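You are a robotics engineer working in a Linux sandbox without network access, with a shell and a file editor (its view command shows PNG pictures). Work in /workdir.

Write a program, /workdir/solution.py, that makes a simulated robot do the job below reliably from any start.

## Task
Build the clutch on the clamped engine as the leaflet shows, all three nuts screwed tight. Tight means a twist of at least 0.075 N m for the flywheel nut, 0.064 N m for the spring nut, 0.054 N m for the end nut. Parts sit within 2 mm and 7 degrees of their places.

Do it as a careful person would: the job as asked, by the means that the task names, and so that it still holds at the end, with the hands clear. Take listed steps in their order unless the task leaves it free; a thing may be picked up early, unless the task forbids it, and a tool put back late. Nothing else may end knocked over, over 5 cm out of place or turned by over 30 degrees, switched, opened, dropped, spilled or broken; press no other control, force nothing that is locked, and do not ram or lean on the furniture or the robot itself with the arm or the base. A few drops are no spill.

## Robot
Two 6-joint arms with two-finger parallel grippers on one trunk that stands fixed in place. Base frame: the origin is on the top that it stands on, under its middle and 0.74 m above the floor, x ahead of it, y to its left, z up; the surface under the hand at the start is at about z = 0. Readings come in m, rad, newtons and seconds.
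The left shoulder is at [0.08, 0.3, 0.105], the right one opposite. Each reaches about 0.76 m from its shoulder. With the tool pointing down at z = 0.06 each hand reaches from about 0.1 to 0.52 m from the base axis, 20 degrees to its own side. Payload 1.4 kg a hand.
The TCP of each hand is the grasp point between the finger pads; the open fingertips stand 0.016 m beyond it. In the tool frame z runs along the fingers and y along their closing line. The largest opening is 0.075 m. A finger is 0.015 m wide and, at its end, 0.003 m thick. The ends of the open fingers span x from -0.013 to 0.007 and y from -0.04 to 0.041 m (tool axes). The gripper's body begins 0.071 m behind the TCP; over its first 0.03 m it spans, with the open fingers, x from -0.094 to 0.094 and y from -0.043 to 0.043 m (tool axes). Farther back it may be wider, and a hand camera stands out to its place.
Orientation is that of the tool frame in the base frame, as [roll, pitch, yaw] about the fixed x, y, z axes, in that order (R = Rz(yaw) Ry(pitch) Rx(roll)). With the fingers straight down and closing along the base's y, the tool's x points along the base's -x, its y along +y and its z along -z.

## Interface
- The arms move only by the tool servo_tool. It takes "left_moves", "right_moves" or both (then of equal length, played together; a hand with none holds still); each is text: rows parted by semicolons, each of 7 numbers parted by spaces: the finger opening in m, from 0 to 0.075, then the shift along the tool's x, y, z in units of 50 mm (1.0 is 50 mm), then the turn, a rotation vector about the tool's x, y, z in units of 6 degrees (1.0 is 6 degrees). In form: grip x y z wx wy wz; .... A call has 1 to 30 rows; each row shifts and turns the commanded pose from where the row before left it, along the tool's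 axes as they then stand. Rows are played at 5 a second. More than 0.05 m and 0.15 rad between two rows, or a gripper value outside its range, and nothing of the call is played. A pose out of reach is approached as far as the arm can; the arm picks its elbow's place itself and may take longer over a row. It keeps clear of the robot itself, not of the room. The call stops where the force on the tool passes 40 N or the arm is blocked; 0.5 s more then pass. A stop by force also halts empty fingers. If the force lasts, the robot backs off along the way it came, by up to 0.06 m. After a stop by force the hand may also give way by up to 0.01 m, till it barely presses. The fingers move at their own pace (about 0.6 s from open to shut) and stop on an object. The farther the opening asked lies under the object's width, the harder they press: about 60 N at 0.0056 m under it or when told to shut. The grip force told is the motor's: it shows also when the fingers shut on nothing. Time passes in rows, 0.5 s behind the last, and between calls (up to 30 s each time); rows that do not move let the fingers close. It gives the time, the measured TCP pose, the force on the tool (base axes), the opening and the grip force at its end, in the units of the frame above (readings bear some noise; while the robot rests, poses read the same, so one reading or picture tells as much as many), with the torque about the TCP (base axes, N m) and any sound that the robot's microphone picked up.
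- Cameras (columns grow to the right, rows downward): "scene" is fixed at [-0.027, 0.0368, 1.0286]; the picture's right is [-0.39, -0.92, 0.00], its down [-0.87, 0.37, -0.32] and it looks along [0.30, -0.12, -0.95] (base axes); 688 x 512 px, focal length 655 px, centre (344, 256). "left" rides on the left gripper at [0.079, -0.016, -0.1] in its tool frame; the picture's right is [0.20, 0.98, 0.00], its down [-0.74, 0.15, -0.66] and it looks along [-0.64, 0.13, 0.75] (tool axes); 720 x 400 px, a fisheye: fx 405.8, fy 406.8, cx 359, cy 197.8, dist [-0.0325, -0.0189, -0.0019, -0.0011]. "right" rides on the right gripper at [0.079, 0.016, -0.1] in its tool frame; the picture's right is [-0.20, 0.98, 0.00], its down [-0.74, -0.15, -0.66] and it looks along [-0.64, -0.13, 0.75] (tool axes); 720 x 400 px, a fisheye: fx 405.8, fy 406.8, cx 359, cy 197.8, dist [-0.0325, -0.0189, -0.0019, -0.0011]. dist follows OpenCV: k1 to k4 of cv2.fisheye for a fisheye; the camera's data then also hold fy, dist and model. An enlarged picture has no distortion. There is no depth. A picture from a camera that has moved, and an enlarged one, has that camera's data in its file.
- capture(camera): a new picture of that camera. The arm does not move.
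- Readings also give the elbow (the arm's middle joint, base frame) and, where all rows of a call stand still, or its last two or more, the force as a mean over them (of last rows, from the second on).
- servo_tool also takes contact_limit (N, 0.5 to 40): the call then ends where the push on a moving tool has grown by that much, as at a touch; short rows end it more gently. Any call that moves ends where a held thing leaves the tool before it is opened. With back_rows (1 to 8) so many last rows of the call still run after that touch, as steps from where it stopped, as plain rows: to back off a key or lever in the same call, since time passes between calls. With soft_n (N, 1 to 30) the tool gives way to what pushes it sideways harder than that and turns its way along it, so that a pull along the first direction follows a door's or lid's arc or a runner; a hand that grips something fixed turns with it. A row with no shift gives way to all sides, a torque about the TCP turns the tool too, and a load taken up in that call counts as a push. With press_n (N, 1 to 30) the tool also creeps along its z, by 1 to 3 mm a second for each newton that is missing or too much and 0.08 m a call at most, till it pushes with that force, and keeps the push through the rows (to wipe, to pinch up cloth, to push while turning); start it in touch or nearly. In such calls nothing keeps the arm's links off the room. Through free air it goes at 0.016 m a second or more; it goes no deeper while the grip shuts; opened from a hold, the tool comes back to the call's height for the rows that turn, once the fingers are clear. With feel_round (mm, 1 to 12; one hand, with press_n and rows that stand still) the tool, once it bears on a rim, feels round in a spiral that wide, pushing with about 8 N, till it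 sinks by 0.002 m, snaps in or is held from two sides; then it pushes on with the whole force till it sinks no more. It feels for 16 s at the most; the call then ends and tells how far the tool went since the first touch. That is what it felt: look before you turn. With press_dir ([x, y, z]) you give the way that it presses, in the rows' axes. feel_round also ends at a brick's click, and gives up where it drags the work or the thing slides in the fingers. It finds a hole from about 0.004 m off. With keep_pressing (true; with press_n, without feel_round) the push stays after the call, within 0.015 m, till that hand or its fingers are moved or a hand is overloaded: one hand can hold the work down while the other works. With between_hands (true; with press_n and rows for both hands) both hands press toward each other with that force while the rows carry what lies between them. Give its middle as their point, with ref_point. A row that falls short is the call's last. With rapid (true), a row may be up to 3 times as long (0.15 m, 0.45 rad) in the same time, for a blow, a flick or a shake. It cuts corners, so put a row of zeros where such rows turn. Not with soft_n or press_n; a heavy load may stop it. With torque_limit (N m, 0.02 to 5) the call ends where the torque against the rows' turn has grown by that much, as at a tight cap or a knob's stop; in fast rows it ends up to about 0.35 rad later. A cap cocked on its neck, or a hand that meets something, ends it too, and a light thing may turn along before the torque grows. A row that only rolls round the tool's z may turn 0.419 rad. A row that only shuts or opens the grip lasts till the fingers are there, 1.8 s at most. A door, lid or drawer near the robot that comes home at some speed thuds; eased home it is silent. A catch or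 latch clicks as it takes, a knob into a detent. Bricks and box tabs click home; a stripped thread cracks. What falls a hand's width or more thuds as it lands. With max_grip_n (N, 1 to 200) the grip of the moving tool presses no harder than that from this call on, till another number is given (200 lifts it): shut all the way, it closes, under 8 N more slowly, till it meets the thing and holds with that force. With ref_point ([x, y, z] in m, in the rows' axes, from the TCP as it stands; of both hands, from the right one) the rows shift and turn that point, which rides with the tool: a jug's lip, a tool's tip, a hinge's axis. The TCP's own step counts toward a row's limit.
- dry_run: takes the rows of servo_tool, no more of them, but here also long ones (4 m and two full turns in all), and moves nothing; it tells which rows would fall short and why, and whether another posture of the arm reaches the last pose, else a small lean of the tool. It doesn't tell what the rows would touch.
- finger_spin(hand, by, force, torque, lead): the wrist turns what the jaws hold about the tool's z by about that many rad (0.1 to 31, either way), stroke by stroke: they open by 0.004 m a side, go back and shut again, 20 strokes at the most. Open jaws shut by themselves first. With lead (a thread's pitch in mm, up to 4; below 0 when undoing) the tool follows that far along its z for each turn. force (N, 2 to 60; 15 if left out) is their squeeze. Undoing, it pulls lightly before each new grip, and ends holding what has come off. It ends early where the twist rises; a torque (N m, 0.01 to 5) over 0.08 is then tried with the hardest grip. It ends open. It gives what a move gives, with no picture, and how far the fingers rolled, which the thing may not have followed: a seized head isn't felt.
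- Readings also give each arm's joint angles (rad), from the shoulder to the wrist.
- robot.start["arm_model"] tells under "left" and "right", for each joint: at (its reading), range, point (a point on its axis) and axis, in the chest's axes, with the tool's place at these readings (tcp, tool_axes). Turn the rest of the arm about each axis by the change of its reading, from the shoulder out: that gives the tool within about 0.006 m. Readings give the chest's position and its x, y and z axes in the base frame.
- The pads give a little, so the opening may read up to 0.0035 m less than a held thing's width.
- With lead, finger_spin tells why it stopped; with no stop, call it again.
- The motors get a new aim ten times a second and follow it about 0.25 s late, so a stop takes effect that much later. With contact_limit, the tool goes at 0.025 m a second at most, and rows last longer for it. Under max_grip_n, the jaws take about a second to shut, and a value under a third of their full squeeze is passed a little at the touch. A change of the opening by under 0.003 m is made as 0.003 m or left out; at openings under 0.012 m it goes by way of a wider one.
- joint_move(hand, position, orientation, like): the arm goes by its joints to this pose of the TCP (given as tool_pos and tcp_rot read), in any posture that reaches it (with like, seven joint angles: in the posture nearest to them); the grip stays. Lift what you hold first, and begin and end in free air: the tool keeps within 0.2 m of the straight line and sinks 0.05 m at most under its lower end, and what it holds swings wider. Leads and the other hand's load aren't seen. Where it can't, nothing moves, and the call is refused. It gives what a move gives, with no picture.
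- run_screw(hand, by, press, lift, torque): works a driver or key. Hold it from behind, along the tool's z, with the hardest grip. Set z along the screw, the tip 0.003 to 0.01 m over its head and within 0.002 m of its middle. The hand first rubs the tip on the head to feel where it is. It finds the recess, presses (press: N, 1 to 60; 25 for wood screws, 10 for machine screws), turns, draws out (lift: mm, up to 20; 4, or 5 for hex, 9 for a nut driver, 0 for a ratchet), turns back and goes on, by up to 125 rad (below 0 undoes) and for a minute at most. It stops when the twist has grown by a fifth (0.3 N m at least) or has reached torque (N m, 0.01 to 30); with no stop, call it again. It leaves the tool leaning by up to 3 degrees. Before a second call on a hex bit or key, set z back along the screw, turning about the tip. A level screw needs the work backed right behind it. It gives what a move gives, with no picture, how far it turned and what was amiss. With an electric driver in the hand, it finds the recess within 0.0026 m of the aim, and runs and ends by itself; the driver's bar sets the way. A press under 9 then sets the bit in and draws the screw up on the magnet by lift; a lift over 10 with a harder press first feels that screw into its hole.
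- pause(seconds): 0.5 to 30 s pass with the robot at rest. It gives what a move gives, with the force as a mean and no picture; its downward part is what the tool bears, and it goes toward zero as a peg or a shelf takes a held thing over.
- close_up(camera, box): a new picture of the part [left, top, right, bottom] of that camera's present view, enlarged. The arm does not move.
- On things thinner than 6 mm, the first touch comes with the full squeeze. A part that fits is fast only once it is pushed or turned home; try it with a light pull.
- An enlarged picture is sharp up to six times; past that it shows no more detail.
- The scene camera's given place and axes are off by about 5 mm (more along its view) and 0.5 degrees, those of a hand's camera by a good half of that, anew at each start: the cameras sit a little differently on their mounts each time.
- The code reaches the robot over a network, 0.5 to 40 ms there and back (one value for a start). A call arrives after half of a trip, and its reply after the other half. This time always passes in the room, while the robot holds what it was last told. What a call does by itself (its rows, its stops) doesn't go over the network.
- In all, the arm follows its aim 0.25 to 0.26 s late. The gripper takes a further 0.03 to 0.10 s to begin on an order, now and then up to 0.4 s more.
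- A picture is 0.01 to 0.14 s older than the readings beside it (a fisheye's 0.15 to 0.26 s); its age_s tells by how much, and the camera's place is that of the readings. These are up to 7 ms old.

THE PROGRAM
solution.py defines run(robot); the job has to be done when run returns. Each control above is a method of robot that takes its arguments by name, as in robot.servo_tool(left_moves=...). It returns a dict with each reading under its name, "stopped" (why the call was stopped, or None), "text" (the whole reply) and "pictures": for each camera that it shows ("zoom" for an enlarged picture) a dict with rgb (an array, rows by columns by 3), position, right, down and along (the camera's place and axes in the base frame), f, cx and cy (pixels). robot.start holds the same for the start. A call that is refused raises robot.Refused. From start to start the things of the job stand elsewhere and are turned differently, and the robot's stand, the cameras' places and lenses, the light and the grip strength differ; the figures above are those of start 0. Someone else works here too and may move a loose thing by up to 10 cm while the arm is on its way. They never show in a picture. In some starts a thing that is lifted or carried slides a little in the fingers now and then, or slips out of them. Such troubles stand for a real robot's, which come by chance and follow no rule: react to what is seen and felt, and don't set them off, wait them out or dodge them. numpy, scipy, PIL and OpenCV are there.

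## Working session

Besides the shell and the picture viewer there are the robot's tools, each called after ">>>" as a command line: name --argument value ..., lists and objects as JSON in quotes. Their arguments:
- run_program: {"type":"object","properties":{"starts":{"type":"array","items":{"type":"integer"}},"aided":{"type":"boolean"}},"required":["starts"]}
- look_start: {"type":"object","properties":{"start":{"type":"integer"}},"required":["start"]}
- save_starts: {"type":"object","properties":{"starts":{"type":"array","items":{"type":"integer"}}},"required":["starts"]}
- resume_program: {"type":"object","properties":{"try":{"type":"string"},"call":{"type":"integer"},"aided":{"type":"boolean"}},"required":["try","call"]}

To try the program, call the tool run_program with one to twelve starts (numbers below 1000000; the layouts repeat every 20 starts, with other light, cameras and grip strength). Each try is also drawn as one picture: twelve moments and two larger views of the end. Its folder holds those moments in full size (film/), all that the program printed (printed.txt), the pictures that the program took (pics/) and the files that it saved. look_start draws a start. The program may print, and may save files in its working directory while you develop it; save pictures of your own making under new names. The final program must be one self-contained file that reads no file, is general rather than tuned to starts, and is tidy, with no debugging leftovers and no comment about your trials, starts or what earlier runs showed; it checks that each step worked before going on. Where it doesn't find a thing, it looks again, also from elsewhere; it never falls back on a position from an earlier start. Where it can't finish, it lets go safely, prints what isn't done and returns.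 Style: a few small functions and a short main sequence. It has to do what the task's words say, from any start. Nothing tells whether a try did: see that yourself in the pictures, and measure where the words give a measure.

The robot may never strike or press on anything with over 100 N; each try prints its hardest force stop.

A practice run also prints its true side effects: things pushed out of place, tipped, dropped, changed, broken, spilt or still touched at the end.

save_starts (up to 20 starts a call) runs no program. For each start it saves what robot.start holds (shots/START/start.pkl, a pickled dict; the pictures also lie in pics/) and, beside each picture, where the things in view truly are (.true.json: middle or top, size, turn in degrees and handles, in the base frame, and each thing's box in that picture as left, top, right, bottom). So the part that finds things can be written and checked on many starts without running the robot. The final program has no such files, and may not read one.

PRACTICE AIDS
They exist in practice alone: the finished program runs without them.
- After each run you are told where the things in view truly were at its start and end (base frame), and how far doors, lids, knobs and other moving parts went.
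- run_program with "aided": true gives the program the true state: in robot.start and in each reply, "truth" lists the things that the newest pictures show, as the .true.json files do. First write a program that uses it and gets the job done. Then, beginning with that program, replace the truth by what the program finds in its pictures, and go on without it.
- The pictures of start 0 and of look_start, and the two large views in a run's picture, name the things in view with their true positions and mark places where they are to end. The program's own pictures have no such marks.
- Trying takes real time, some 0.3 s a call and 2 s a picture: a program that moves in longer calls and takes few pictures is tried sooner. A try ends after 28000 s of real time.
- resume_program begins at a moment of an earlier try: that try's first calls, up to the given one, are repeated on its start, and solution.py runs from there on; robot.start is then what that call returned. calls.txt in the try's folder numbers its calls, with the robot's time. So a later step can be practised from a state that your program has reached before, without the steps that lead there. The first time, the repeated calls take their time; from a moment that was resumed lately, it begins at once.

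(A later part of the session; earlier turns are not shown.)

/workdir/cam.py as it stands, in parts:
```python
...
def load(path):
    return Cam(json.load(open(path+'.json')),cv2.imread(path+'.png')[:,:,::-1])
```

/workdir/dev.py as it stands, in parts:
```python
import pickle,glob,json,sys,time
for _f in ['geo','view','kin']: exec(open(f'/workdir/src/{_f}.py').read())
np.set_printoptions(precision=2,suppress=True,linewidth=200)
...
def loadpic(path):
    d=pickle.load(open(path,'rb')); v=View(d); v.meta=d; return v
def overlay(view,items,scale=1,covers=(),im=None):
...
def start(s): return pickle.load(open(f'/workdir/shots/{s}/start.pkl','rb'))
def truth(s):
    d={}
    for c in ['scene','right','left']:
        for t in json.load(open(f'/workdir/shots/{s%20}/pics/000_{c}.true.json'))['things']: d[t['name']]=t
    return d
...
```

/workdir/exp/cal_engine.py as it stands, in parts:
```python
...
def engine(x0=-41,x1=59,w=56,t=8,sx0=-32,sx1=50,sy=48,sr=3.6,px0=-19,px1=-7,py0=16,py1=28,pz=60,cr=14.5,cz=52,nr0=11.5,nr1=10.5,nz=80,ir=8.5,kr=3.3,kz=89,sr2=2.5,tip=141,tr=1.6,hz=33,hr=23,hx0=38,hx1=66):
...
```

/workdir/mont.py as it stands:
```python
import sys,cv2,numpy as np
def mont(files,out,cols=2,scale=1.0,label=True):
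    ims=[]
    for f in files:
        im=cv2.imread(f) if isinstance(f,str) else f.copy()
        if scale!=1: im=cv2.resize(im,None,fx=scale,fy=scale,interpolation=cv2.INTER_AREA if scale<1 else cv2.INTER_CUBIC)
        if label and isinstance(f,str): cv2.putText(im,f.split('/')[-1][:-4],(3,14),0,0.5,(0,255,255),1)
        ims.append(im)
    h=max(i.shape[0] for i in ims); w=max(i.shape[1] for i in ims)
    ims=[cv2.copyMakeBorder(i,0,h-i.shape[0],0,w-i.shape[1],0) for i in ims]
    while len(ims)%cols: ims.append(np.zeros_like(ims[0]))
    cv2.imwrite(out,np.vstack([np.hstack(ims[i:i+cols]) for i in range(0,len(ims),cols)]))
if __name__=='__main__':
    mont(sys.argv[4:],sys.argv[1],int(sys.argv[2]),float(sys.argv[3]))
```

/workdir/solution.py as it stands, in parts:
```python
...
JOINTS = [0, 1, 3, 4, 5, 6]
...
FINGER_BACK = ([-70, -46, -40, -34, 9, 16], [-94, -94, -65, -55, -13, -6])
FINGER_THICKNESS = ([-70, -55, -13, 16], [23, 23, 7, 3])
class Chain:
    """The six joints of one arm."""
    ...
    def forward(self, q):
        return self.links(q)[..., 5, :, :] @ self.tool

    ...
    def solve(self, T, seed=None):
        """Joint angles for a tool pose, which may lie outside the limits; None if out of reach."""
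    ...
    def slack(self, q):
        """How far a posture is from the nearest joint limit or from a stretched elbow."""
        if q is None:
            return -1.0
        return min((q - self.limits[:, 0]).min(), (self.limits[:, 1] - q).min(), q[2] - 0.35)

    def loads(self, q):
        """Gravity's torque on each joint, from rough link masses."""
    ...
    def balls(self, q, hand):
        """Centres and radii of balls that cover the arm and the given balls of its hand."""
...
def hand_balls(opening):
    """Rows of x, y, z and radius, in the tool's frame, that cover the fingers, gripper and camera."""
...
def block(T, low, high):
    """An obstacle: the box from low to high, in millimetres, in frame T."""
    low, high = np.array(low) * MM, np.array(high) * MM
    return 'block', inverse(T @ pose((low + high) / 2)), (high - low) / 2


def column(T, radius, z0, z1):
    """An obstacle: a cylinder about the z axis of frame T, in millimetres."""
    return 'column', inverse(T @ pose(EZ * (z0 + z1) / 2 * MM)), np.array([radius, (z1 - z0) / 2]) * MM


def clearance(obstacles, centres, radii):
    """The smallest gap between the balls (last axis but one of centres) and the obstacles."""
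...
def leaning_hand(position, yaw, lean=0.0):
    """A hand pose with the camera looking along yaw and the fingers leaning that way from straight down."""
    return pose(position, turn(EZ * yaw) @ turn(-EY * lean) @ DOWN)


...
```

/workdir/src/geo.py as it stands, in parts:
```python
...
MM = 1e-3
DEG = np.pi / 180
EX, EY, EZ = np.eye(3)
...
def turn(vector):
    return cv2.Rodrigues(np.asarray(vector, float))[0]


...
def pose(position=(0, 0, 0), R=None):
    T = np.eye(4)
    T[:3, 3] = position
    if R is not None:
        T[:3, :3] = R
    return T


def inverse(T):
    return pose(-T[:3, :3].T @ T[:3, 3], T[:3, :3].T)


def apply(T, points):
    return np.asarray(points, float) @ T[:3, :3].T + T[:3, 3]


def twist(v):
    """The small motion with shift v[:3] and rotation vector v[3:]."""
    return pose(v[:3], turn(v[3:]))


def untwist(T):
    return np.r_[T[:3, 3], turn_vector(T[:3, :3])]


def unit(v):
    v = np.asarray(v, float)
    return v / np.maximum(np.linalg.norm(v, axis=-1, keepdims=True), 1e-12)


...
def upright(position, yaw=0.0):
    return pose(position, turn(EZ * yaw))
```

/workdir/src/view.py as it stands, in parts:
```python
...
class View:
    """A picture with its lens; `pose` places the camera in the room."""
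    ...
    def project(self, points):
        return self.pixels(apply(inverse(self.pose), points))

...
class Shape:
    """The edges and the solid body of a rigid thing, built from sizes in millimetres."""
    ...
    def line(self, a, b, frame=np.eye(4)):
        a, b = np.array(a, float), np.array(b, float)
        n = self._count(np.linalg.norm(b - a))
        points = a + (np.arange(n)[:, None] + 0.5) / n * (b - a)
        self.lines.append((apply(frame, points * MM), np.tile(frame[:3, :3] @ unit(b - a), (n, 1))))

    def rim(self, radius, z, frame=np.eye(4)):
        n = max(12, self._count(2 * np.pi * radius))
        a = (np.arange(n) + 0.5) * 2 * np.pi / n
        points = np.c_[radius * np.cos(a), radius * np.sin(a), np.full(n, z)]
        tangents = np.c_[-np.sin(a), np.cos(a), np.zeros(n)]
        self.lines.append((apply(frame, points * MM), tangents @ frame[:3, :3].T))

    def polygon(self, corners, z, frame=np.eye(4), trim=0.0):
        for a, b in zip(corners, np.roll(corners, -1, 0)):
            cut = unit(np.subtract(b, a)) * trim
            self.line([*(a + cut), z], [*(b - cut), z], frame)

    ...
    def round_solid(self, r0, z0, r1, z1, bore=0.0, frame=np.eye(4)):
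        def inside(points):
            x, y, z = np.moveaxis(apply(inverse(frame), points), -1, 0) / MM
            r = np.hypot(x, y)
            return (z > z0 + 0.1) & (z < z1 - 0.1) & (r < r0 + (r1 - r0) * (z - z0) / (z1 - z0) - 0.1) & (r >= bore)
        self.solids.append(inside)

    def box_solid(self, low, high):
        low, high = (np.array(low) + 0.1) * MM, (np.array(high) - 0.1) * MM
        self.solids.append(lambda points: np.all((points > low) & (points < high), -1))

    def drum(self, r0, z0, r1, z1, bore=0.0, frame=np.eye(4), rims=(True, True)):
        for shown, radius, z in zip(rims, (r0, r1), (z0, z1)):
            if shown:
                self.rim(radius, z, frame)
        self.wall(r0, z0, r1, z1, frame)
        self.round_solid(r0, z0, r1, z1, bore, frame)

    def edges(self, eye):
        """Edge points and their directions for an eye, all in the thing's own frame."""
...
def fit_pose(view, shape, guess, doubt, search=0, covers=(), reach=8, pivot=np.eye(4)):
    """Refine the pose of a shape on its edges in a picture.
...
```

```bash
cd /workdir; cat > src/shapes.py <<'EOF'
# ---------------------------------------------------------------- the things of the job (sizes in millimetres)

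NOSE, TIP = 83.3, 144.9


def rectangle(x0, x1, y0, y1):
    return np.array([[x0, y0], [x1, y0], [x1, y1], [x0, y1]], float)


def engine_shape(covered=NOSE):
    """The engine about its shaft, with the cylinder toward x; parts hide the shaft up to `covered`."""
    s = Shape(2.0)
    s.polygon(rectangle(-39.6, 61.5, -57.6, 57.6), 8, trim=6)
    s.box_solid([-40, -58, 0], [62, 58, 8])
    for side in (-1, 1):
        for x in (-29.5, 52.5):
            s.rim(3.56, 8, pose([x * MM, side * 48 * MM, 0]))
        post = rectangle(-15.8, -2.2, side * 15.1, side * 29.5)
        s.polygon(post, 58, trim=1)
        for x, y in post:
            s.line([x, y, 11], [x, y, 57])
        s.box_solid([*post.min(0), 8], [*post.max(0), 58])
    cylinder = pose(EZ * 37.3 * MM, turn(EY * np.pi / 2))
    s.drum(14.5, 19, 14.5, 55.8, rims=(False, True))
    s.round_solid(14, 0, 17, 41, frame=cylinder)
    s.round_solid(23.8, 40.8, 23.8, 72, frame=cylinder)
    s.rim(23.8, 72, cylinder)
    s.rim(23.8, 40.8, cylinder)
    s.box_solid([8, -16, 59], [28, 16, 74])
    s.spacing = 1.0
    s.drum(12, 55.8, 10.4, NOSE, rims=(False, True))
    s.rim(8.35, NOSE)
    if covered < TIP - 4:
        s.drum(2.5, max(covered + 1, 94), 2.5, TIP - 1.5, rims=(False, False))
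    s.rim(1.66, TIP)
    return s


class Fingers:
    """The body of the gripper at some opening, as a cover that hides edges."""

    def __init__(self, opening):
        self.half = opening / MM / 2

    def hides(self, points, eye):
        along = (points[:, None] + (eye - points)[:, None] * np.linspace(0.003, 0.9, 110)[:, None] ** 1.5) / MM
        x, y, z = along[..., 0], np.abs(along[..., 1]) - self.half, along[..., 2]
        finger = (z < 17) & (y > -0.4) & (y < np.interp(z, *FINGER_THICKNESS) + 1) & (x > np.interp(z, *FINGER_BACK) - 1)
        return ((x < 8.5) & (finger | (z < -56) & (y < 25))).any(1)


EOF
sed -i "s/\['geo','view','kin'\]/['geo','view','kin','shapes']/" dev.py
cat > exp/fit_poses.py <<'EOF'
from dev import *
sh=engine_shape(); out={}
for s in (5,8,12):
    rows=[]; ims=[]
    for i in range(2,32):
        v=loadpic(f'runs/008_start{s}/pic{i:03d}.pkl'); m=v.meta
        E=upright([*m['E'],0]); piv=inverse(E)@m['T']
        cov=[(Fingers(m['w']+0.0),m['T'])]
        best=None
        dbt=np.array([5*MM]*3+[3*DEG]*3)
        T,q=fit_pose(v,sh,E,dbt,search=v.focal[0]*0.12,pivot=piv,covers=cov,reach=12)
        for _ in range(2): T,q=fit_pose(v,sh,T,dbt,pivot=piv,covers=cov)
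        rows.append((m['q'],m['T'],v.pose,inverse(T)@v.pose,q,m['cmd'],m['E']))
        if s==5 and i<14: ims.append(overlay(v,[(sh,T)],covers=cov))
    print(s,np.array([r[4] for r in rows]))
    out[s]=rows
    if ims: mont(ims,'v/a.png',4,0.5)
pickle.dump(out,open('exp/poses.pkl','wb'))
EOF
./py exp/fit_poses.py
cat > exp/fit_arm.py <<'EOF'
from dev import *
D=pickle.load(open('exp/poses.pkl','rb'))
for s,rows in D.items():
    K=Chain(start(s)['arm_model']['right'],np.array([0,0,0.105]))
    rows=[r for r in rows if r[4]>0.72]
    for name,ncomp in (('offsets',0),('+compliance',1),('+backlash',2),('+basetilt',3),('+toolrot',4)):
        def res(x,full=False):
            out=[]
            for q,T,C,CE,_,cmd,E in rows:
                tau=K.loads(q); qc=K.solve(cmd,q)
                if qc is None or np.abs(qc-q).max()>0.05: qc=q
                dq=x[:6]+(x[6:12]*tau*0.003 if ncomp else 0)+(x[21:27]*np.tanh((qc-q)/0.002)*0.003 if ncomp>1 else 0)
                H=K.forward(q+dq)@inverse(K.forward(q))@T
                if ncomp>2: H=twist(np.r_[0,0,0,x[27:30]])@H
                Cp=H@twist(np.r_[x[12:15],x[15:18]])@inverse(T)@C
                Cm=upright([E[0]+x[18],E[1]+x[19],0])@CE
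                e=untwist(inverse(Cp@inverse(C)@T)@Cm@inverse(C)@T)
                out.append(e/([0.5*MM]*3+[0.2*DEG]*3))
            if full: return np.array(out)*([0.5]*3+[0.2]*3)
            return np.r_[np.concatenate(out),x[:6]/0.1,x[6:12]/10,x[12:15]/0.005,x[15:18]/(0.4*DEG if ncomp<4 else 0.1),x[18:21]/0.003,x[21:27]/3,x[27:]/0.05]
        r=least_squares(res,np.zeros(30),loss='soft_l1',x_scale='jac'); x=r.x; e=res(x,True)
        print(s,len(rows),name,'mad',np.median(np.abs(e),0)*1.48,'\n   off',x[:6]/DEG,'comp',x[6:12]*3,'mount',x[12:15]*1000,x[15:18]/DEG,'E',x[18:20]*1000,'bl',x[21:27]*3,'base',x[27:]/DEG)
EOF
./py exp/fit_arm.py
```

```text
5 [0.93 0.87 0.62 0.79 0.87 0.93 0.92 0.93 0.94 0.84 0.86 0.85 0.88 0.8  0.34 0.84 0.41 0.89 0.9  0.87 0.89 0.55 0.89 0.92 0.87 0.88 0.89 0.89 0.86 0.87]
8 [0.8  0.85 0.88 0.78 0.87 0.91 0.84 0.9  0.9  0.9  0.79 0.83 0.86 0.77 0.88 0.53 0.83 0.63 0.87 0.9  0.9  0.8  0.87 0.82 0.8  0.85 0.87 0.9  0.58 0.86]
12 [0.82 0.82 0.79 0.73 0.81 0.93 0.7  0.87 0.76 0.81 0.87 0.84 0.92 0.87 0.86 0.88 0.85 0.85 0.85 0.88 0.8  0.9  0.88 0.85 0.84 0.89 0.86 0.87 0.83 0.84]
5 26 offsets mad [0.27 0.7  1.12 0.13 0.18 0.16] 
   off [-0.21 -0.41  0.55 -3.74 -0.51 -2.82] comp [-0.  0.  0. -0.  0.  0.] mount [-0.24 -0.83  2.76] [ 0.05 -0.05 -0.  ] E [12.35  6.24] bl [0. 0. 0. 0. 0. 0.] base [0. 0. 0.]
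5 26 +compliance mad [0.4  0.5  1.24 0.1  0.14 0.15] 
   off [-0.16 -1.    1.04 -3.72 -0.5  -2.77] comp [-0.    1.2  -1.42  7.02  8.12  0.04] mount [-0.15 -0.77  3.61] [ 0.03 -0.12  0.  ] E [11.48  5.86] bl [0. 0. 0. 0. 0. 0.] base [0. 0. 0.]
5 26 +backlash mad [0.28 0.47 1.21 0.11 0.12 0.17] 
   off [-0.17 -0.99  1.24 -3.73 -0.52 -2.77] comp [-0.    1.13 -1.94  7.94  9.47 -0.02] mount [-0.11 -0.73  3.56] [ 0.01 -0.11 -0.  ] E [11.57  5.71] bl [-0.4  -0.01  0.07  0.85  0.83 -0.99] base [0. 0. 0.]
5 26 +basetilt mad [0.36 0.48 0.22 0.12 0.07 0.15] 
   off [ 1.7  -0.68  1.04 -4.13 -0.95 -2.46] comp [ 0.    0.85 -0.26  8.38 16.31 -0.09] mount [-0.14 -0.35  4.17] [-0.09 -0.1  -0.01] E [-0.08  6.62] bl [-1.21  0.    0.01  0.26 -0.45 -1.03] base [-0.3  -0.63 -1.69]
5 26 +toolrot mad [0.36 0.48 0.21 0.11 0.07 0.15] 
   off [ 1.7  -0.68  1.04 -4.13 -0.95 -1.61] comp [-0.    0.84 -0.27  8.42 16.34 -0.09] mount [-0.15 -1.    4.18] [-0.1  -0.1  -0.86] E [-0.08  6.63] bl [-1.2   0.    0.02  0.26 -0.44 -1.03] base [-0.3  -0.62 -1.69]
8 27 offsets mad [0.36 1.14 0.88 0.13 0.15 0.18] 
   off [-0.44 -0.03  0.63  0.58 -1.18  1.1 ] comp [ 0. -0. -0. -0.  0. -0.] mount [2.84 1.08 1.  ] [-0.46 -0.22  0.01] E [-5.64  9.69] bl [0. 0. 0. 0. 0. 0.] base [0. 0. 0.]
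8 27 +compliance mad [0.62 0.85 1.07 0.12 0.12 0.17] 
   off [-0.35 -0.8  -1.14  0.58 -1.17  1.19] comp [0.   1.84 4.94 5.61 3.25 0.01] mount [2.92 1.17 1.75] [-0.47 -0.24  0.  ] E [-6.2   9.99] bl [0. 0. 0. 0. 0. 0.] base [0. 0. 0.]
8 27 +backlash mad [0.61 0.6  1.03 0.12 0.08 0.13] 
   off [-0.29 -0.87 -0.19  0.36 -1.17  1.22] comp [0.   2.01 2.62 8.25 4.98 0.05] mount [2.86 0.98 1.18] [-0.48 -0.27  0.01] E [-6.39  9.81] bl [-1.97 -1.32  0.66  1.25 -0.35  0.3 ] base [0. 0. 0.]
8 27 +basetilt mad [0.6  0.35 0.32 0.11 0.09 0.07] 
   off [-1.94 -0.1  -0.02  0.01 -1.78  1.39] comp [ 0.    1.36  3.25 10.71 20.81 -0.02] mount [2.82 1.44 2.31] [-0.61 -0.21  0.01] E [-1.34 13.67] bl [-2.16 -0.45 -0.13  0.66 -0.97 -0.27] base [-0.19 -1.03  1.68]
8 27 +toolrot mad [0.59 0.35 0.31 0.12 0.08 0.07] 
   off [-1.94 -0.1  -0.02  0.01 -1.78  0.83] comp [-0.    1.36  3.24 10.75 21.06 -0.03] mount [2.8  1.9  2.34] [-0.62 -0.22  0.57] E [-1.34 13.66] bl [-2.18 -0.46 -0.14  0.65 -0.98 -0.28] base [-0.2  -1.03  1.67]
12 29 offsets mad [0.7  0.81 0.82 0.2  0.22 0.13] 
   off [ 0.1  -0.31  1.32  0.63  0.06  1.09] comp [-0. -0.  0. -0.  0.  0.] mount [ 1.64 -0.13 -2.48] [ 0.07 -0.15  0.01] E [-10.03   8.48] bl [0. 0. 0. 0. 0. 0.] base [0. 0. 0.]
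12 29 +compliance mad [0.64 0.63 0.88 0.17 0.23 0.14] 
   off [ 0.02 -0.55  2.1   0.37  0.03  0.99] comp [-0.    0.37 -1.71  8.04 -6.08  0.01] mount [ 1.65 -0.41 -2.93] [ 0.07 -0.15  0.02] E [-10.21   7.78] bl [0. 0. 0. 0. 0. 0.] base [0. 0. 0.]
12 29 +backlash mad [0.79 0.5  0.68 0.16 0.15 0.16] 
   off [ 0.07 -0.49  1.84  0.43  0.05  1.05] comp [ 0.    0.41 -1.11  7.23 -5.55 -0.02] mount [ 1.57 -0.46 -2.79] [-0.01 -0.15  0.01] E [-10.11   7.89] bl [-0.91  3.19 -0.01  0.8  -0.85  0.38] base [0. 0. 0.]
12 29 +basetilt mad [1.   0.42 0.51 0.13 0.12 0.15] 
   off [-1.9  -0.1   1.22  0.48 -0.11  1.06] comp [ 0.    0.74  0.78  7.18  9.58 -0.01] mount [ 1.58 -0.33 -1.71] [-0.05 -0.08  0.01] E [-1.46 10.47] bl [-1.11  1.44 -0.18  0.44 -0.63  0.58] base [ 0.02 -0.66  1.98]
12 29 +toolrot mad [1.   0.41 0.51 0.13 0.12 0.15] 
   off [-1.9  -0.1   1.21  0.48 -0.11  0.2 ] comp [0.   0.74 0.78 7.19 9.61 0.  ] mount [ 1.58  0.35 -1.71] [-0.05 -0.08  0.87] E [-1.46 10.48] bl [-1.11  1.45 -0.17  0.45 -0.63  0.58] base [ 0.02 -0.66  1.98]
```

View /workdir/v/a.png

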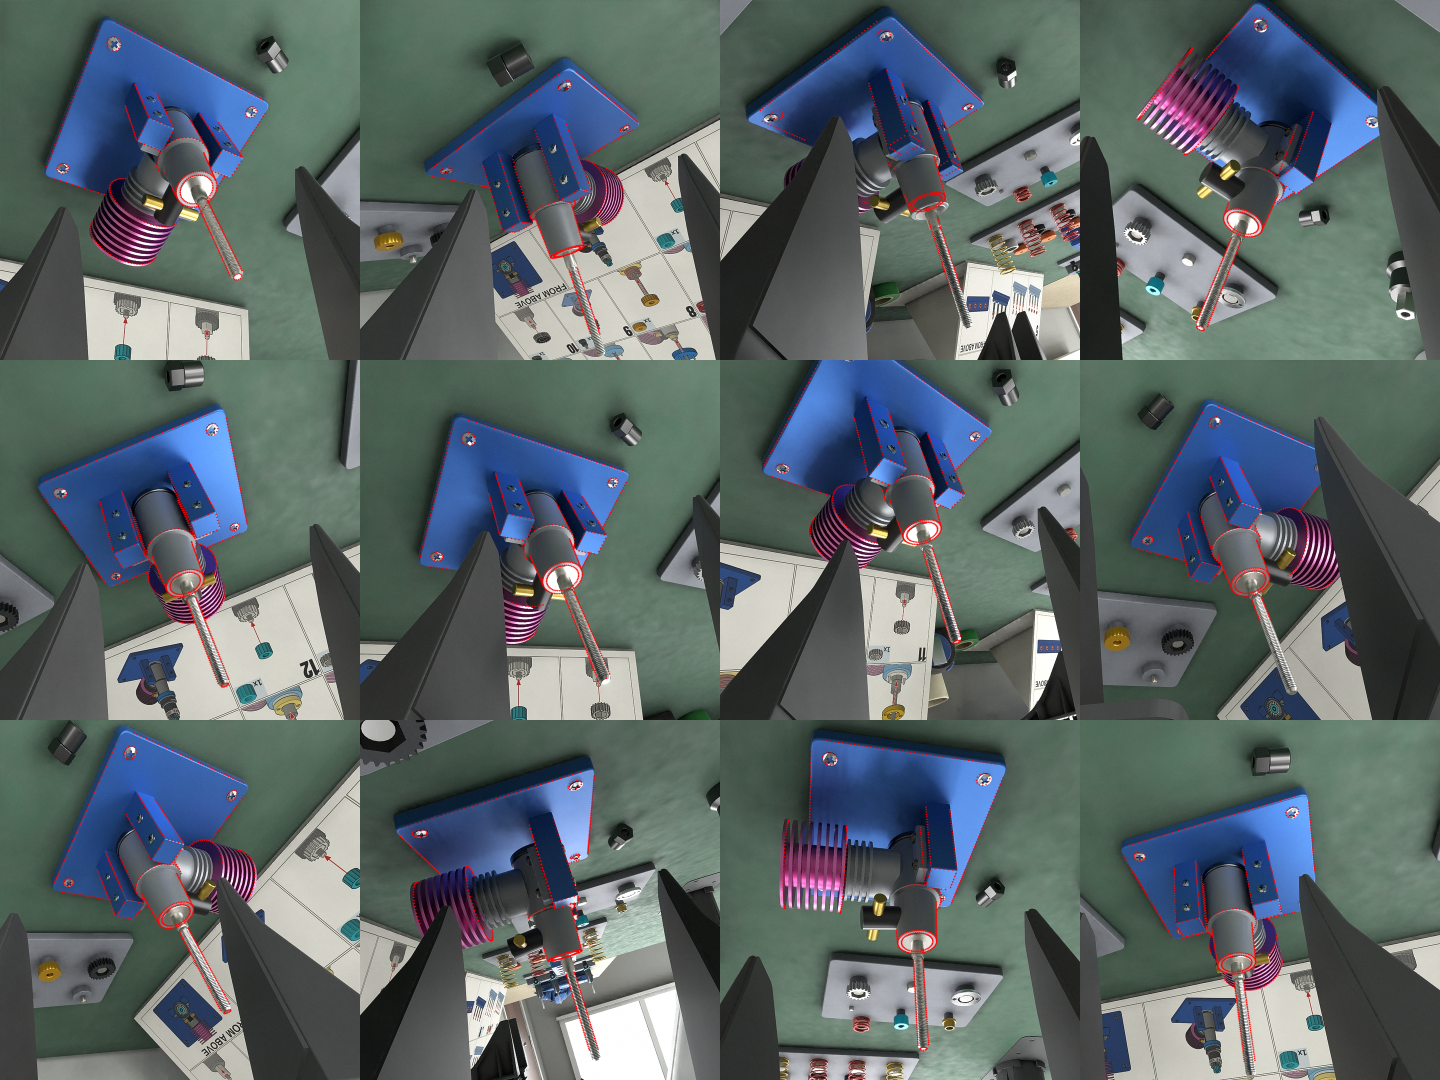

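```bash
cd /workdir; cat > exp/fit_arm.py <<'EOF'
from dev import *
D=pickle.load(open('exp/poses.pkl','rb'))
for s,rows in D.items():
    K=Chain(start(s)['arm_model']['right'],np.array([0,0,0.105]))
    rows=[r for r in rows if r[4]>0.77]
    pre=[]
    for q,T,C,CE,_,cmd,E in rows:
        qc=K.solve(cmd,q); qq=K.solve(T,q)
        if qc is None or np.abs(qc-q).max()>0.05: qc=qq
        pre.append((K.loads(q),qc-qq))
    for name in ('z','z comp','z comp bl','z comp bl tilt','z comp bl tilt gain'):
        def res(x,full=False):
            out=[]
            for (q,T,C,CE,_,cmd,E),(tau,lag) in zip(rows,pre):
                dq=x[:6]+(x[6:12]*tau*0.003 if 'comp' in name else 0)+(x[21:27]*np.tanh(lag/0.002)*0.003 if 'bl' in name else 0)+(x[30:36]*(q-K.rest) if 'gain' in name else 0)
                H=K.forward(q+dq)@inverse(K.forward(q))@T
                if 'tilt' in name: H=twist(np.r_[0,0,0,x[27:29],0])@H
                Cp=H@twist(np.r_[x[12:15],x[15:18]])@inverse(T)@C
                Cm=upright([E[0]+x[18],E[1]+x[19],x[20]])@CE
                e=untwist(inverse(Cp@inverse(C)@T)@Cm@inverse(C)@T)
                out.append(e/([0.5*MM]*3+[0.2*DEG]*3))
            if full: return np.array(out)*([0.5]*3+[0.2]*3)
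            return np.r_[np.concatenate(out),x[:6]/0.1,x[6:12]/10,x[12:15]/0.005,x[15:18]/(0.4*DEG),x[18:21]/0.03,x[21:27]/3,x[27:]/0.05]
        r=least_squares(res,np.zeros(36),loss='soft_l1',x_scale='jac'); x=r.x; e=res(x,True)
        print(s,len(rows),name,'rms',np.sqrt((e**2).mean(0)),'\n   off',x[:6]/DEG,'comp',x[6:12]*3,'mount',x[12:15]*1000,x[15:18]/DEG,'E',x[18:21]*1000,'bl',x[21:27]*3,'base',x[27:29]/DEG,x[30:]*100 if 'gain' in name else '')
EOF
./py exp/fit_arm.py
```

```text
5 26 z rms [0.42 0.74 1.01 0.15 0.18 0.2 ] 
   off [-0.21 -0.37  0.35 -3.59 -0.51 -2.81] comp [-0.  0. -0. -0. -0.  0.] mount [-0.27 -0.83  2.91] [ 0.05 -0.05 -0.  ] E [12.5   6.43  0.55] bl [0. 0. 0. 0. 0. 0.] base [0. 0.] 
5 26 z comp rms [0.42 0.65 0.95 0.14 0.17 0.18] 
   off [-0.18 -0.86  0.88 -4.13 -0.5  -2.78] comp [-0.    1.27 -0.3   8.18  9.59  0.03] mount [-0.14 -0.74  4.52] [ 0.02 -0.13 -0.  ] E [12.22  6.44 -2.56] bl [0. 0. 0. 0. 0. 0.] base [0. 0.] 
5 26 z comp bl rms [0.43 0.61 0.95 0.15 0.17 0.17] 
   off [-0.2  -0.88  1.18 -4.14 -0.51 -2.77] comp [-0.    1.22 -1.06  9.28 10.17 -0.  ] mount [-0.1  -0.72  4.37] [-0.01 -0.12 -0.  ] E [12.2   6.14 -2.46] bl [-0.29  0.    0.18  1.2   0.58 -1.37] base [0. 0.] 
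5 26 z comp bl tilt rms [0.42 0.42 0.31 0.11 0.15 0.14] 
   off [-0.02 -0.75  1.07 -4.04 -0.95 -2.45] comp [-0.    0.76 -0.65  8.29 13.44 -0.09] mount [-0.13 -0.35  4.  ] [-0.09 -0.1  -0.01] E [8.98 8.53 0.92] bl [-0.51 -0.08 -0.02  0.53 -0.46 -1.08] base [-0.4  -0.53] 
5 26 z comp bl tilt gain rms [0.39 0.42 0.32 0.08 0.16 0.11] 
   off [ 0.23 -0.11  0.78 -4.38 -0.96 -2.45] comp [ 0.   -0.13  0.93  9.2  12.01  0.05] mount [-0.09 -0.33  3.35] [-0.08 -0.1  -0.01] E [ 9.59  9.   -0.16] bl [ 0.04 -0.06  0.    0.66 -0.26 -1.35] base [-0.36 -0.58] [-0.67  0.31 -0.26  0.51 -0.23 -0.06]
8 26 z rms [0.77 0.85 1.26 0.16 0.14 0.17] 
   off [-0.35 -0.09  0.3   0.97 -1.2   1.17] comp [ 0. -0.  0. -0. -0.  0.] mount [2.81 1.18 0.73] [-0.42 -0.25  0.01] E [-6.22  9.97  2.07] bl [0. 0. 0. 0. 0. 0.] base [0. 0.] 
8 26 z comp rms [0.66 0.72 1.05 0.16 0.12 0.16] 
   off [-0.26 -0.8  -0.8   0.36 -1.19  1.26] comp [-0.    1.86  4.47  6.8   3.1   0.02] mount [2.86 1.29 1.93] [-0.43 -0.27  0.01] E [-6.47 10.48 -0.84] bl [0. 0. 0. 0. 0. 0.] base [0. 0.] 
8 26 z comp bl rms [0.64 0.62 1.05 0.16 0.12 0.12] 
   off [-0.24 -0.88 -0.17  0.25 -1.19  1.28] comp [-0.    2.04  2.91  8.38  3.96  0.03] mount [2.82 1.12 1.27] [-0.44 -0.28  0.01] E [-6.64 10.23 -0.51] bl [-1.5  -1.29  0.5   1.16 -0.21  1.  ] base [0. 0.] 
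8 26 z comp bl tilt rms [0.59 0.39 0.39 0.11 0.13 0.08] 
   off [-0.2  -0.51  0.12  0.39 -1.82  1.47] comp [ 0.    1.24  1.98  9.2   9.58 -0.04] mount [2.83 1.57 1.12] [-0.58 -0.22  0.01] E [-10.12  12.62   3.53] bl [-1.67 -0.42 -0.24  0.31 -0.91  0.2 ] base [-0.45 -0.72] 
8 26 z comp bl tilt gain rms [0.59 0.37 0.37 0.12 0.12 0.08] 
   off [-0.03  0.77 -0.6   0.1  -1.82  1.48] comp [-0.   -0.68  4.51  9.9   6.77  0.04] mount [2.85 1.58 1.09] [-0.56 -0.22  0.  ] E [-9.52 13.1   1.9 ] bl [-1.42 -0.35 -0.14  0.33 -0.67  0.45] base [-0.41 -0.76] [-0.42  1.4  -0.01  0.57 -0.29 -0.08]
12 27 z rms [0.68 0.72 0.89 0.22 0.22 0.21] 
   off [ 0.14 -0.32  0.6   1.36  0.02  1.12] comp [-0. -0.  0. -0. -0.  0.] mount [ 1.6  -0.26 -2.37] [ 0.09 -0.14  0.01] E [-10.13   8.65   3.15] bl [0. 0. 0. 0. 0. 0.] base [0. 0.] 
12 27 z comp rms [0.64 0.53 0.93 0.19 0.2  0.19] 
   off [ 0.07 -0.56  2.43  0.75  0.02  1.05] comp [-0.    0.05 -3.66  8.01 -6.23 -0.02] mount [ 1.63 -0.36 -3.31] [ 0.09 -0.12  0.02] E [-10.69   7.93   2.02] bl [0. 0. 0. 0. 0. 0.] base [0. 0.] 
12 27 z comp bl rms [0.67 0.52 0.76 0.19 0.18 0.19] 
   off [ 0.12 -0.47  2.18  0.79  0.03  1.12] comp [-0.    0.07 -3.07  7.19 -6.24 -0.05] mount [ 1.54 -0.43 -3.24] [ 0.02 -0.13  0.02] E [-10.53   8.1    2.02] bl [-0.96  3.27  0.02  0.38 -0.78  0.1 ] base [0. 0.] 
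12 27 z comp bl tilt rms [0.77 0.42 0.6  0.13 0.15 0.16] 
   off [ 0.1  -0.08  1.11  1.05 -0.28  1.13] comp [-0.    0.2  -0.58  5.53  5.07 -0.02] mount [ 1.54 -0.23 -2.26] [-0.07 -0.04  0.01] E [-12.07   9.36   3.99] bl [-1.21  0.39 -0.25 -0.44 -0.41 -0.27] base [-0.2  -0.66] 
12 27 z comp bl tilt gain rms [0.76 0.38 0.59 0.13 0.16 0.14] 
   off [ 0.16 -0.31  1.63  0.88 -0.3   1.17] comp [-0.    0.3  -0.47  5.55 -6.27 -0.02] mount [ 1.7  -0.13 -3.08] [-0.08 -0.02  0.01] E [-12.92   9.23   4.25] bl [-0.79  0.38 -0.06 -0.21 -0.37 -0.94] base [-0.19 -0.75] [-0.23 -0.38 -0.78 -0.58 -0.8  -0.13]
```

```bash
cd /workdir; cat > src/arm.py <<'EOF'
# ---------------------------------------------------------------- moving and looking

class Trouble(Exception):
    """A step did not work."""


class Arm:
    """An arm whose poses are given in the room: it learns how its readings differ from the truth."""

    # joint offsets, joint give per N m, shift and tilt of the foot, shift and turn of the tool
    USUAL = np.r_[np.zeros(6), 7e-4, 5e-4, 8e-3, 8e-3, 0, 0, 2 * MM, -0.35 * DEG, -0.6 * DEG, np.zeros(6)]
    SPREAD = np.r_[np.array([1, 0.7, 1, 3, 1.5, 2.5]) * DEG, 7e-4, 1e-3, 3e-3, 6e-3, 10 * MM, 10 * MM, 4 * MM,
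                   0.35 * DEG, 0.35 * DEG, [1.5 * MM] * 3, [0.3 * DEG] * 3]

    def __init__(self, robot, side):
        self.robot, self.side = robot, side
        self.chain = Chain(robot.start['arm_model'][side], np.array(robot.start['chest position']))
        self.errors, self.covariance = self.USUAL.copy(), np.diag(self.SPREAD ** 2)
        self.correction = np.eye(4)
        self.take(robot.start)
        self.mount = inverse(self.reading) @ View(robot.start['pictures'][side]).pose
        self.lens = View(robot.start['pictures'][side])
        self.command, self.opening = self.reading, self.width
        self.load = np.zeros((0, 4))

    def take(self, reply):
        angles = Rotation.from_euler('xyz', reply[self.side + '_tcp_rot'])
        self.reading = pose(reply[self.side + '_tool_pos'], angles.as_matrix())
        joints = np.array(reply[self.side + '_joint angles'])[JOINTS]
        solved = self.chain.solve(self.reading, joints)
        self.q = joints if solved is None else solved
        self.width = reply[self.side + '_grip_width']
        self.force = np.array(reply.get(self.side + '_mean force', reply[self.side + '_wrist_force']))
        self.reply = reply
        return reply

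    def _parts(self, q, errors):
        give = np.r_[0, errors[6:10], 0] * self.chain.loads(q)
        return twist(np.r_[errors[10:15], 0]), errors[:6] + give, twist(errors[15:])

    def modelled(self, q, errors=None):
        foot, bend, tool = self._parts(q, self.errors if errors is None else errors)
        return foot @ self.chain.forward(q + bend) @ tool

    @property
    def pose(self):
        return self.correction @ self.modelled(self.q)

    def posture(self, T, seed=None):
        """The joint readings at which the hand truly has pose T, or None."""
        foot, _, tool = self._parts(self.q, self.errors)
        q = self.chain.solve(inverse(self.correction @ foot) @ T @ inverse(tool), seed)
        return None if q is None else q - self._parts(q, self.errors)[1]

    def learn(self, seen):
        """Update the error model with a hand pose that was measured against the engine."""
        at = self.modelled(self.q)
        steps = np.diag(self.SPREAD * 1e-3)
        J = np.array([untwist(inverse(at) @ self.modelled(self.q, self.errors + s)) / s.sum() for s in steps]).T
        noise = np.diag(np.r_[[0.7 * MM] * 3, [0.2 * DEG] * 3] ** 2)
        gain = self.covariance @ J.T @ np.linalg.inv(J @ self.covariance @ J.T + noise)
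        self.errors = self.errors + gain @ untwist(inverse(at) @ seen)
        self.covariance = self.covariance - gain @ J @ self.covariance

    def doubt(self):
        """Standard errors of the hand's pose, in its own axes."""
        at = self.modelled(self.q)
        steps = np.diag(self.SPREAD * 1e-3)
        J = np.array([untwist(inverse(at) @ self.modelled(self.q, self.errors + s)) / s.sum() for s in steps]).T
        return np.sqrt(np.diag(J @ self.covariance @ J.T) + np.r_[[1 * MM] * 3, [0.3 * DEG] * 3] ** 2)

    def play(self, commands, **options):
        """Send commanded poses as rows; returns why the arm stopped, or None."""
        for first in range(0, len(commands), 30):
            rows = []
            for T in commands[first:first + 30]:
                step = untwist(inverse(self.command) @ T) / np.r_[[0.05] * 3, [6 * DEG] * 3]
                rows.append(f'{self.opening:.4f} ' + ' '.join(f'{x:.6f}' for x in step))
                self.command = T
            reply = self.take(self.robot.servo_tool(**{self.side + '_moves': '; '.join(rows)}, **options))
            if reply['stopped'] or 'out of reach' in reply['text'] or 'press_n' in options:
                self.command = self.reading
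                return reply['stopped'] or ('out of reach' if 'out of reach' in reply['text'] else None)
        return None

    def shift(self, command, step=15 * MM, swing=0.1, rest=0, **options):
        """Move the commanded pose along a straight line."""
        change = untwist(inverse(self.command) @ command)
        n = int(max(np.linalg.norm(change[:3]) / step, np.linalg.norm(change[3:]) / swing)) + 1
        return self.play([self.command @ twist(change * (i + 1) / n) for i in range(n)] + [command] * rest, **options)

    def glide(self, T, **options):
        """Move the hand along a straight line to pose T in the room."""
        q = self.posture(T, self.q)
        if self.chain.slack(q) < -0.02:
            raise Trouble('a pose is out of reach')
        return self.shift(self.chain.forward(q), **options)

    def grip(self, opening, **options):
        self.opening = float(np.clip(opening, 0, 0.075))
        self.play([self.command] * 3, **options)

    def gaps(self, postures, obstacles, opening=None, load=None):
        """The arm's clearance from the obstacles and from itself in each posture."""
        postures = np.atleast_2d(postures)
        foot, bend, _ = self._parts(postures[len(postures) // 2], self.errors)
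        opening = max(self.opening, self.width) if opening is None else opening
        centres, radii = self.chain.balls(postures + bend, np.r_[hand_balls(opening), self.load if load is None else load])
        places = self.chain.joints(postures + bend)[0]
        own = places[:, 1, None] + (places[:, 2] - places[:, 1])[:, None] * np.linspace(0, 0.8, 8)[:, None]
        own = np.concatenate([own, places[:, :1], places[:, :1] - 0.03 * EZ], 1)
        apart = np.linalg.norm(centres[:, 5:, None] - own[:, None], axis=-1).min(2) - radii[5:] - 0.042
        return np.minimum(clearance(obstacles, apply(self.correction @ foot, centres), radii), apart.min(1))

    def route(self, goal, obstacles, margin):
        """Postures that lead clear of everything from here to the goal, or None."""
        start = self.q
        low, high = self.chain.limits.T + [[0.04], [-0.04]]
        end_gaps = self.gaps([start, goal], obstacles) - 0.5 * MM

        def clear(stops):
            path = np.concatenate([np.linspace(a, b, int(np.abs(b - a).sum() / 0.04) + 2) for a, b in zip(stops, stops[1:])])
            spots = self.chain.forward(path)[:, :3, 3]
            away = np.linalg.norm(spots[:, None] - spots[[0, -1]], axis=-1)
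            return np.all(self.gaps(path, obstacles) >= np.minimum(margin, (end_gaps + 0.1 * away).min(1)))

        def raised(q, height):
            T = self.chain.forward(q)
            top = self.chain.solve(pose(EZ * min(height, 0.03)) @ T, q)
            top = q if self.chain.slack(top) < 0.02 else top
            return [top, np.clip(top + np.array([0, -1, -3, 1.5, 0, 0]) * max(height - 0.03, 0), low, high)]

        heights = (0, 0.03, 0.07, 0.12, 0.17)
        for up, down in sorted(((a, b) for a in heights for b in heights), key=sum):
            stops = [start, *raised(start, up), *raised(goal, down)[::-1], goal]
            if clear(stops):
                return stops
        chance = np.random.default_rng(0)
        for _ in range(200):
            up, down = chance.uniform(0, 0.12, 2)
            via = np.clip((start + goal) / 2 + chance.normal([0, -0.1, -0.3, 0, 0, 0], [0.3, 0.25, 0.3, 0.3, 0.2, 0.6]), low, high)
            stops = [start, *raised(start, up), via, *raised(goal, down)[::-1], goal]
            if clear(stops):
                return stops
        return None

    def travel(self, T, obstacles, margin=15 * MM):
        """Take the hand to pose T round the obstacles."""
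        for _ in range(3):
            goal = self.posture(T)
            stops = self.route(goal, obstacles, margin) if self.chain.slack(goal) >= 0 else None
            if stops is None:
                raise Trouble('there is no free way to a pose')
            stops[0] = self.chain.solve(self.command, self.q)
            path = [q for a, b in zip(stops, stops[1:]) if np.abs(b - a).max() > 1e-4
                    for q in np.linspace(a, b, int(np.abs(b - a) @ [1.5, 1.3, 1.3, 1, 1, 0.9] / 0.125) + 2)[1:]]
            if self.play(list(self.chain.forward(np.array(path + [goal])))) is None:
                return
        raise Trouble('the arm was stopped on its way')

    def look(self, points=None, margin=0.0):
        """A picture by the hand's camera, enlarged round the given points if there are any."""
        self.lens.pose = self.pose @ self.mount
        if points is None:
            view = View(self.robot.capture(camera=self.side)['pictures'][self.side])
        else:
            points = np.atleast_2d(points)
            pixels = self.lens.project(points)
            reach = margin / np.linalg.norm(points - self.lens.pose[:3, 3], axis=1).min() * self.lens.focal[0]
            half = np.clip(np.ptp(pixels, axis=0).max() / 2 + reach, 60, self.lens.size[1] / 2)
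            middle = np.clip((pixels.min(0) + pixels.max(0)) / 2, half, self.lens.size - half)
            box = [int(x) for x in np.r_[middle - half, middle + half]]
            view = View(self.robot.close_up(camera=self.side, box=box)['pictures']['zoom'])
        view.pose = self.lens.pose
        return view

    def covers(self):
        return [(Fingers(self.width), self.pose)]


EOF
sed -i "s/\['geo','view','kin','shapes'\]/['geo','view','kin','shapes','arm']/" dev.py
cat > exp/base2.py <<'EOF'
import pickle, time
np.set_printoptions(precision=2,suppress=True,linewidth=200)
LOG=open('log.txt','w')
def log(*a): print(*a,file=LOG,flush=True)
NP=[0]
def keep(arm,v,**meta):
    NP[0]+=1
    d=dict(rgb=v.rgb,position=v.pose[:3,3],right=v.pose[:3,0],down=v.pose[:3,1],along=v.pose[:3,2],f=v.focal[0],fy=v.focal[1],cx=v.centre[0],cy=v.centre[1],hand=arm.pose,w=arm.width,q=arm.q,**meta)
    if v.dist is not None: d.update(dist=v.dist,model='fisheye')
    pickle.dump(d,open(f'pic{NP[0]:03d}.pkl','wb')); return v
def room(E):
    T=upright([*E,0]); I=np.eye(4)
    return [block(I,[-500,-900,-500],[900,900,28]),block(T,[-900,-900,-100],[900,-360,900]),column(T,15,0,85),column(T,4,0,146),block(T,[-17,-30,0],[72,30,78]),
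            block(pose([E[0]+0.14,0,0],turn(EY*0.55)),[0,-900,-100],[500,900,500]),column(I,48,0,90),column(I,28,0,900)]
def calibrate_on_engine(A,E,obs):
    T=upright([*E,0]); sh=engine_shape(); az=np.arctan2(E[1]+0.3,E[0]-0.06)
    for yaw,lean,d,z in [(az,0.2,0.06,0.175),(az+1.2,0.0,0.07,0.15),(az-1.2,0.0,0.07,0.15),(az,0.45,0.07,0.14)]:
        H=leaning_hand([*(E-d*np.array([np.cos(yaw),np.sin(yaw)])),z],yaw,lean)
        try: A.travel(H,obs)
        except Trouble as e: log('skip',e); continue
        v=A.look(apply(T,[[0,0,0.145],[0.06,0.06,0],[-0.04,-0.06,0],[0.06,-0.06,0],[-0.04,0.06,0]]),0.01)
        dbt=A.doubt(); piv=inverse(T)@A.pose
        U,q=fit_pose(v,sh,T,dbt,search=v.focal[0]*np.linalg.norm(dbt[:3])*2/0.25+8,pivot=piv,covers=A.covers(),reach=12)
        for _ in range(2): U,q=fit_pose(v,sh,U,dbt,pivot=piv,covers=A.covers())
        seen=T@inverse(U)@A.pose
        log('engine',q,untwist(inverse(A.pose)@seen)/np.r_[[MM]*3,[DEG]*3],dbt/np.r_[[MM]*3,[DEG]*3])
        if q>0.72: A.learn(seen)
EOF
cat > exp/e5.py <<'EOF'
def run(robot):
    A=Arm(robot,'right'); A.take(robot.pause(seconds=0.5)); A.command=A.reading
    t={x['name']:x for x in robot.start['truth']}
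    E=np.array(t['long coil spring']['centre'][:2])-[0.377,0.288]+[0.2875,-0.0875]
    obs=room(E)+[column(upright([*t['two-speed clutch bell']['centre'][:2],0]),20,0,45)]
    calibrate_on_engine(A,E,obs)
    for name in ['brass collet','pressure plate','end nut','small pinion','two-speed clutch bell','clutch spring','flywheel nut','blue flywheel','yellow clutch shoe','spring nut','large pinion']:
        P=np.array(t[name]['centre']); az=np.arctan2(P[1]+0.3,P[0]-0.06); n=0
        for want in [(0,0.0),(0.9,0.25),(-0.9,0.45)]:
            best=None
            for dy in np.arange(-1.9,2,0.2):
                for lean in (0,0.12,0.25,0.35,0.45):
                    H=leaning_hand(P,az+dy,lean); c=(H@A.mount)[:3,3]-P
                    H[:3,3]+=unit(c)*(0.045/unit(c)[2]+(0.02 if 'bell' in name else 0))
                    q=A.posture(H)
                    if A.chain.slack(q)<0.03: continue
                    cost=abs(dy-want[0])+3*abs(lean-want[1])
                    if (best is None or cost<best[0]) and A.gaps(q,obs)[0]>0.008: best=(cost,H)
            if best is None: continue
            try: A.travel(best[1],obs)
            except Trouble as e: log('skip',name,e); continue
            keep(A,A.look(P,0.025),name=name,truth=t[name]); log(NP[0],name)
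        if name in('end nut','spring nut'): keep(A,A.look(P,0.12),name='tray',truth=t)
EOF
cat src/geo.py src/view.py src/kin.py src/shapes.py src/arm.py exp/base2.py exp/e5.py > solution.py
```

```text
(no output)
```

>>> run_program --starts '[12,7]' --aided true

```text
start 12: the program ran to its end; ended at 224 s after 78 calls; force stops 0; side effects: none; picture: runs/009_start12/film.png
truly, at the start (base frame, m): brass collet middle [0.24, -0.019, 0.021], turned -65.0 degrees; blue flywheel middle [0.188, -0.299, 0.008], turned -20.0 degrees; pressure plate middle [0.24, -0.071, 0.019], turned 10.0 degrees; yellow clutch shoe middle [0.271, -0.333, 0.02], turned 62.0 degrees; clutch spring middle [0.258, 0.042, 0.005], turned -159.0 degrees; two-speed clutch bell middle [0.304, 0.078, 0.021], turned -85.0 degrees; large pinion middle [0.361, -0.288, 0.021], turned 162.0 degrees; small pinion middle [0.34, -0.07, 0.021], turned 160.0 degrees; flywheel nut middle [0.255, -0.174, 0.015], turned -165.0 degrees; spring nut middle [0.316, -0.31, 0.021], turned -63.0 degrees; end nut middle [0.29, -0.018, 0.022], turned -90.0 degrees; spring cup middle [0.377, 0.288, 0.015], turned -90.0 degrees; thick spring collar middle [0.377, 0.238, 0.016], turned -90.0 degrees; spring cup middle [0.329, 0.288, 0.015], turned -90.0 degrees; thin spring collar middle [0.329, 0.238, 0.013], turned -90.0 degrees; long coil spring middle [0.377, 0.188, 0.034], turned -20.0 degrees
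truly, at the end (base frame, m): brass collet middle [0.24, -0.019, 0.021], turned -65.0 degrees; blue flywheel middle [0.188, -0.299, 0.008], turned -20.0 degrees; pressure plate middle [0.24, -0.071, 0.019], turned 10.0 degrees; yellow clutch shoe middle [0.271, -0.333, 0.02], turned 62.0 degrees; clutch spring middle [0.258, 0.042, 0.005], turned -159.0 degrees; two-speed clutch bell middle [0.304, 0.078, 0.021], turned -85.0 degrees; large pinion middle [0.361, -0.288, 0.021], turned 162.0 degrees; small pinion middle [0.34, -0.07, 0.021], turned 160.0 degrees; flywheel nut middle [0.255, -0.174, 0.015], turned -165.0 degrees; spring nut middle [0.316, -0.31, 0.021], turned -63.0 degrees; end nut middle [0.29, -0.018, 0.022], turned -90.0 degrees; spring cup middle [0.377, 0.288, 0.015], turned -90.0 degrees; thick spring collar middle [0.377, 0.238, 0.016], turned -90.0 degrees; spring cup middle [0.329, 0.288, 0.015], turned -90.0 degrees; clutch parts board middle [0.328, -0.333, 0.012], turned -63.0 degrees; thin spring collar middle [0.329, 0.238, 0.013], turned -90.0 degrees

start 7: the program ran to its end; ended at 176 s after 56 calls; force stops 0; side effects: none; picture: runs/009_start7/film.png
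truly, at the start (base frame, m): brass collet middle [0.16, 0.067, 0.021], turned -61.0 degrees; blue flywheel middle [0.416, -0.092, 0.008], turned 131.0 degrees; pressure plate middle [0.164, 0.015, 0.019], turned 14.0 degrees; yellow clutch shoe middle [0.267, -0.272, 0.02], turned 27.0 degrees; clutch spring middle [0.428, 0.158, 0.005], turned 138.0 degrees; two-speed clutch bell middle [0.152, -0.109, 0.021], turned -124.0 degrees; large pinion middle [0.366, -0.285, 0.021], turned 127.0 degrees; small pinion middle [0.264, 0.023, 0.021], turned 164.0 degrees; flywheel nut middle [0.159, -0.25, 0.007], turned -132.0 degrees; spring nut middle [0.316, -0.279, 0.021], turned -98.0 degrees; end nut middle [0.21, 0.071, 0.022], turned -86.0 degrees; long coil spring middle [0.377, 0.288, 0.034], turned -20.0 degrees; short coil spring middle [0.329, 0.288, 0.032], turned 120.0 degrees; thick spring collar middle [0.377, 0.338, 0.016], turned -90.0 degrees; thin spring collar middle [0.329, 0.338, 0.013], turned -90.0 degrees; spring cup middle [0.377, 0.388, 0.015], turned -90.0 degrees
truly, at the end (base frame, m): brass collet middle [0.16, 0.067, 0.021], turned -61.0 degrees; blue flywheel middle [0.416, -0.092, 0.008], turned 131.0 degrees; pressure plate middle [0.164, 0.015, 0.019], turned 14.0 degrees; yellow clutch shoe middle [0.267, -0.272, 0.02], turned 27.0 degrees; clutch spring middle [0.428, 0.158, 0.005], turned 138.0 degrees; two-speed clutch bell middle [0.152, -0.109, 0.021], turned -124.0 degrees; large pinion middle [0.366, -0.285, 0.021], turned 127.0 degrees; small pinion middle [0.264, 0.023, 0.021], turned 164.0 degrees; flywheel nut middle [0.159, -0.25, 0.007], turned -132.0 degrees; spring nut middle [0.316, -0.279, 0.021], turned -98.0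 degrees; end nut middle [0.21, 0.071, 0.022], turned -86.0 degrees; long coil spring middle [0.377, 0.288, 0.034], turned -20.0 degrees; short coil spring middle [0.329, 0.288, 0.032], turned 120.0 degrees; thick spring collar middle [0.377, 0.338, 0.016], turned -90.0 degrees; clutch parts board middle [0.313, -0.304, 0.012], turned -98.0 degrees; thin spring collar middle [0.329, 0.338, 0.013], turned -90.0 degrees
```

```bash
cd /workdir; cat runs/009_start12/log.txt | tr '\n' ';'; echo; cat runs/009_start7/log.txt | tr '\n' ';'
```

```text
engine 0.8859074711799622 [  3.94 -12.13   6.53  -0.4    1.48   1.09] [16.67 11.78  7.19  1.61  3.31  2.72];engine 0.8676896095275879 [ 0.39 -2.13 -0.81 -0.01 -0.13  0.11] [2.12 2.13 1.46 0.51 0.52 0.37];engine 0.9311562776565552 [-0.88 -0.15  0.46 -0.16  0.11 -0.24] [1.74 1.69 1.21 0.46 0.46 0.33];engine 0.8356794714927673 [-0.28  0.32  1.52 -0.21 -0.15 -0.17] [1.29 1.11 1.56 0.41 0.36 0.35];1 brass collet;2 brass collet;3 brass collet;4 pressure plate;5 pressure plate;6 pressure plate;7 end nut;8 end nut;9 end nut;11 small pinion;12 small pinion;13 small pinion;14 two-speed clutch bell;15 two-speed clutch bell;16 two-speed clutch bell;17 flywheel nut;18 flywheel nut;19 flywheel nut;20 blue flywheel;21 blue flywheel;skip blue flywheel there is no free way to a pose;skip yellow clutch shoe there is no free way to a pose;skip yellow clutch shoe there is no free way to a pose;22 yellow clutch shoe;23 spring nut;24 spring nut;25 spring nut;27 large pinion;28 large pinion;29 large pinion;
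engine 0.9068838357925415 [-2.34 -5.35  5.97  1.   -1.68  2.57] [16.72 12.1   7.41  1.61  3.31  2.72];engine 0.8587825298309326 [-3.91  5.07  1.1   0.06  0.11 -0.32] [2.15 2.13 1.51 0.51 0.52 0.37];engine 0.8729758858680725 [-1.32 -0.33  0.61  0.06 -0.15 -0.16] [1.69 1.63 1.23 0.46 0.45 0.33];engine 0.8673714399337769 [-1.85  0.77  0.36 -0.2   0.01  0.02] [1.34 1.1  1.49 0.4  0.35 0.35];1 brass collet;2 brass collet;3 brass collet;skip pressure plate there is no free way to a pose;skip pressure plate there is no free way to a pose;skip pressure plate there is no free way to a pose;skip end nut there is no free way to a pose;skip end nut there is no free way to a pose;4 end nut;6 small pinion;7 small pinion;8 small pinion;9 two-speed clutch bell;10 two-speed clutch bell;skip two-speed clutch bell there is no free way to a pose;11 yellow clutch shoe;12 yellow clutch shoe;13 yellow clutch shoe;14 spring nut;15 spring nut;16 spring nut;18 large pinion;19 large pinion;20 large pinion;
```

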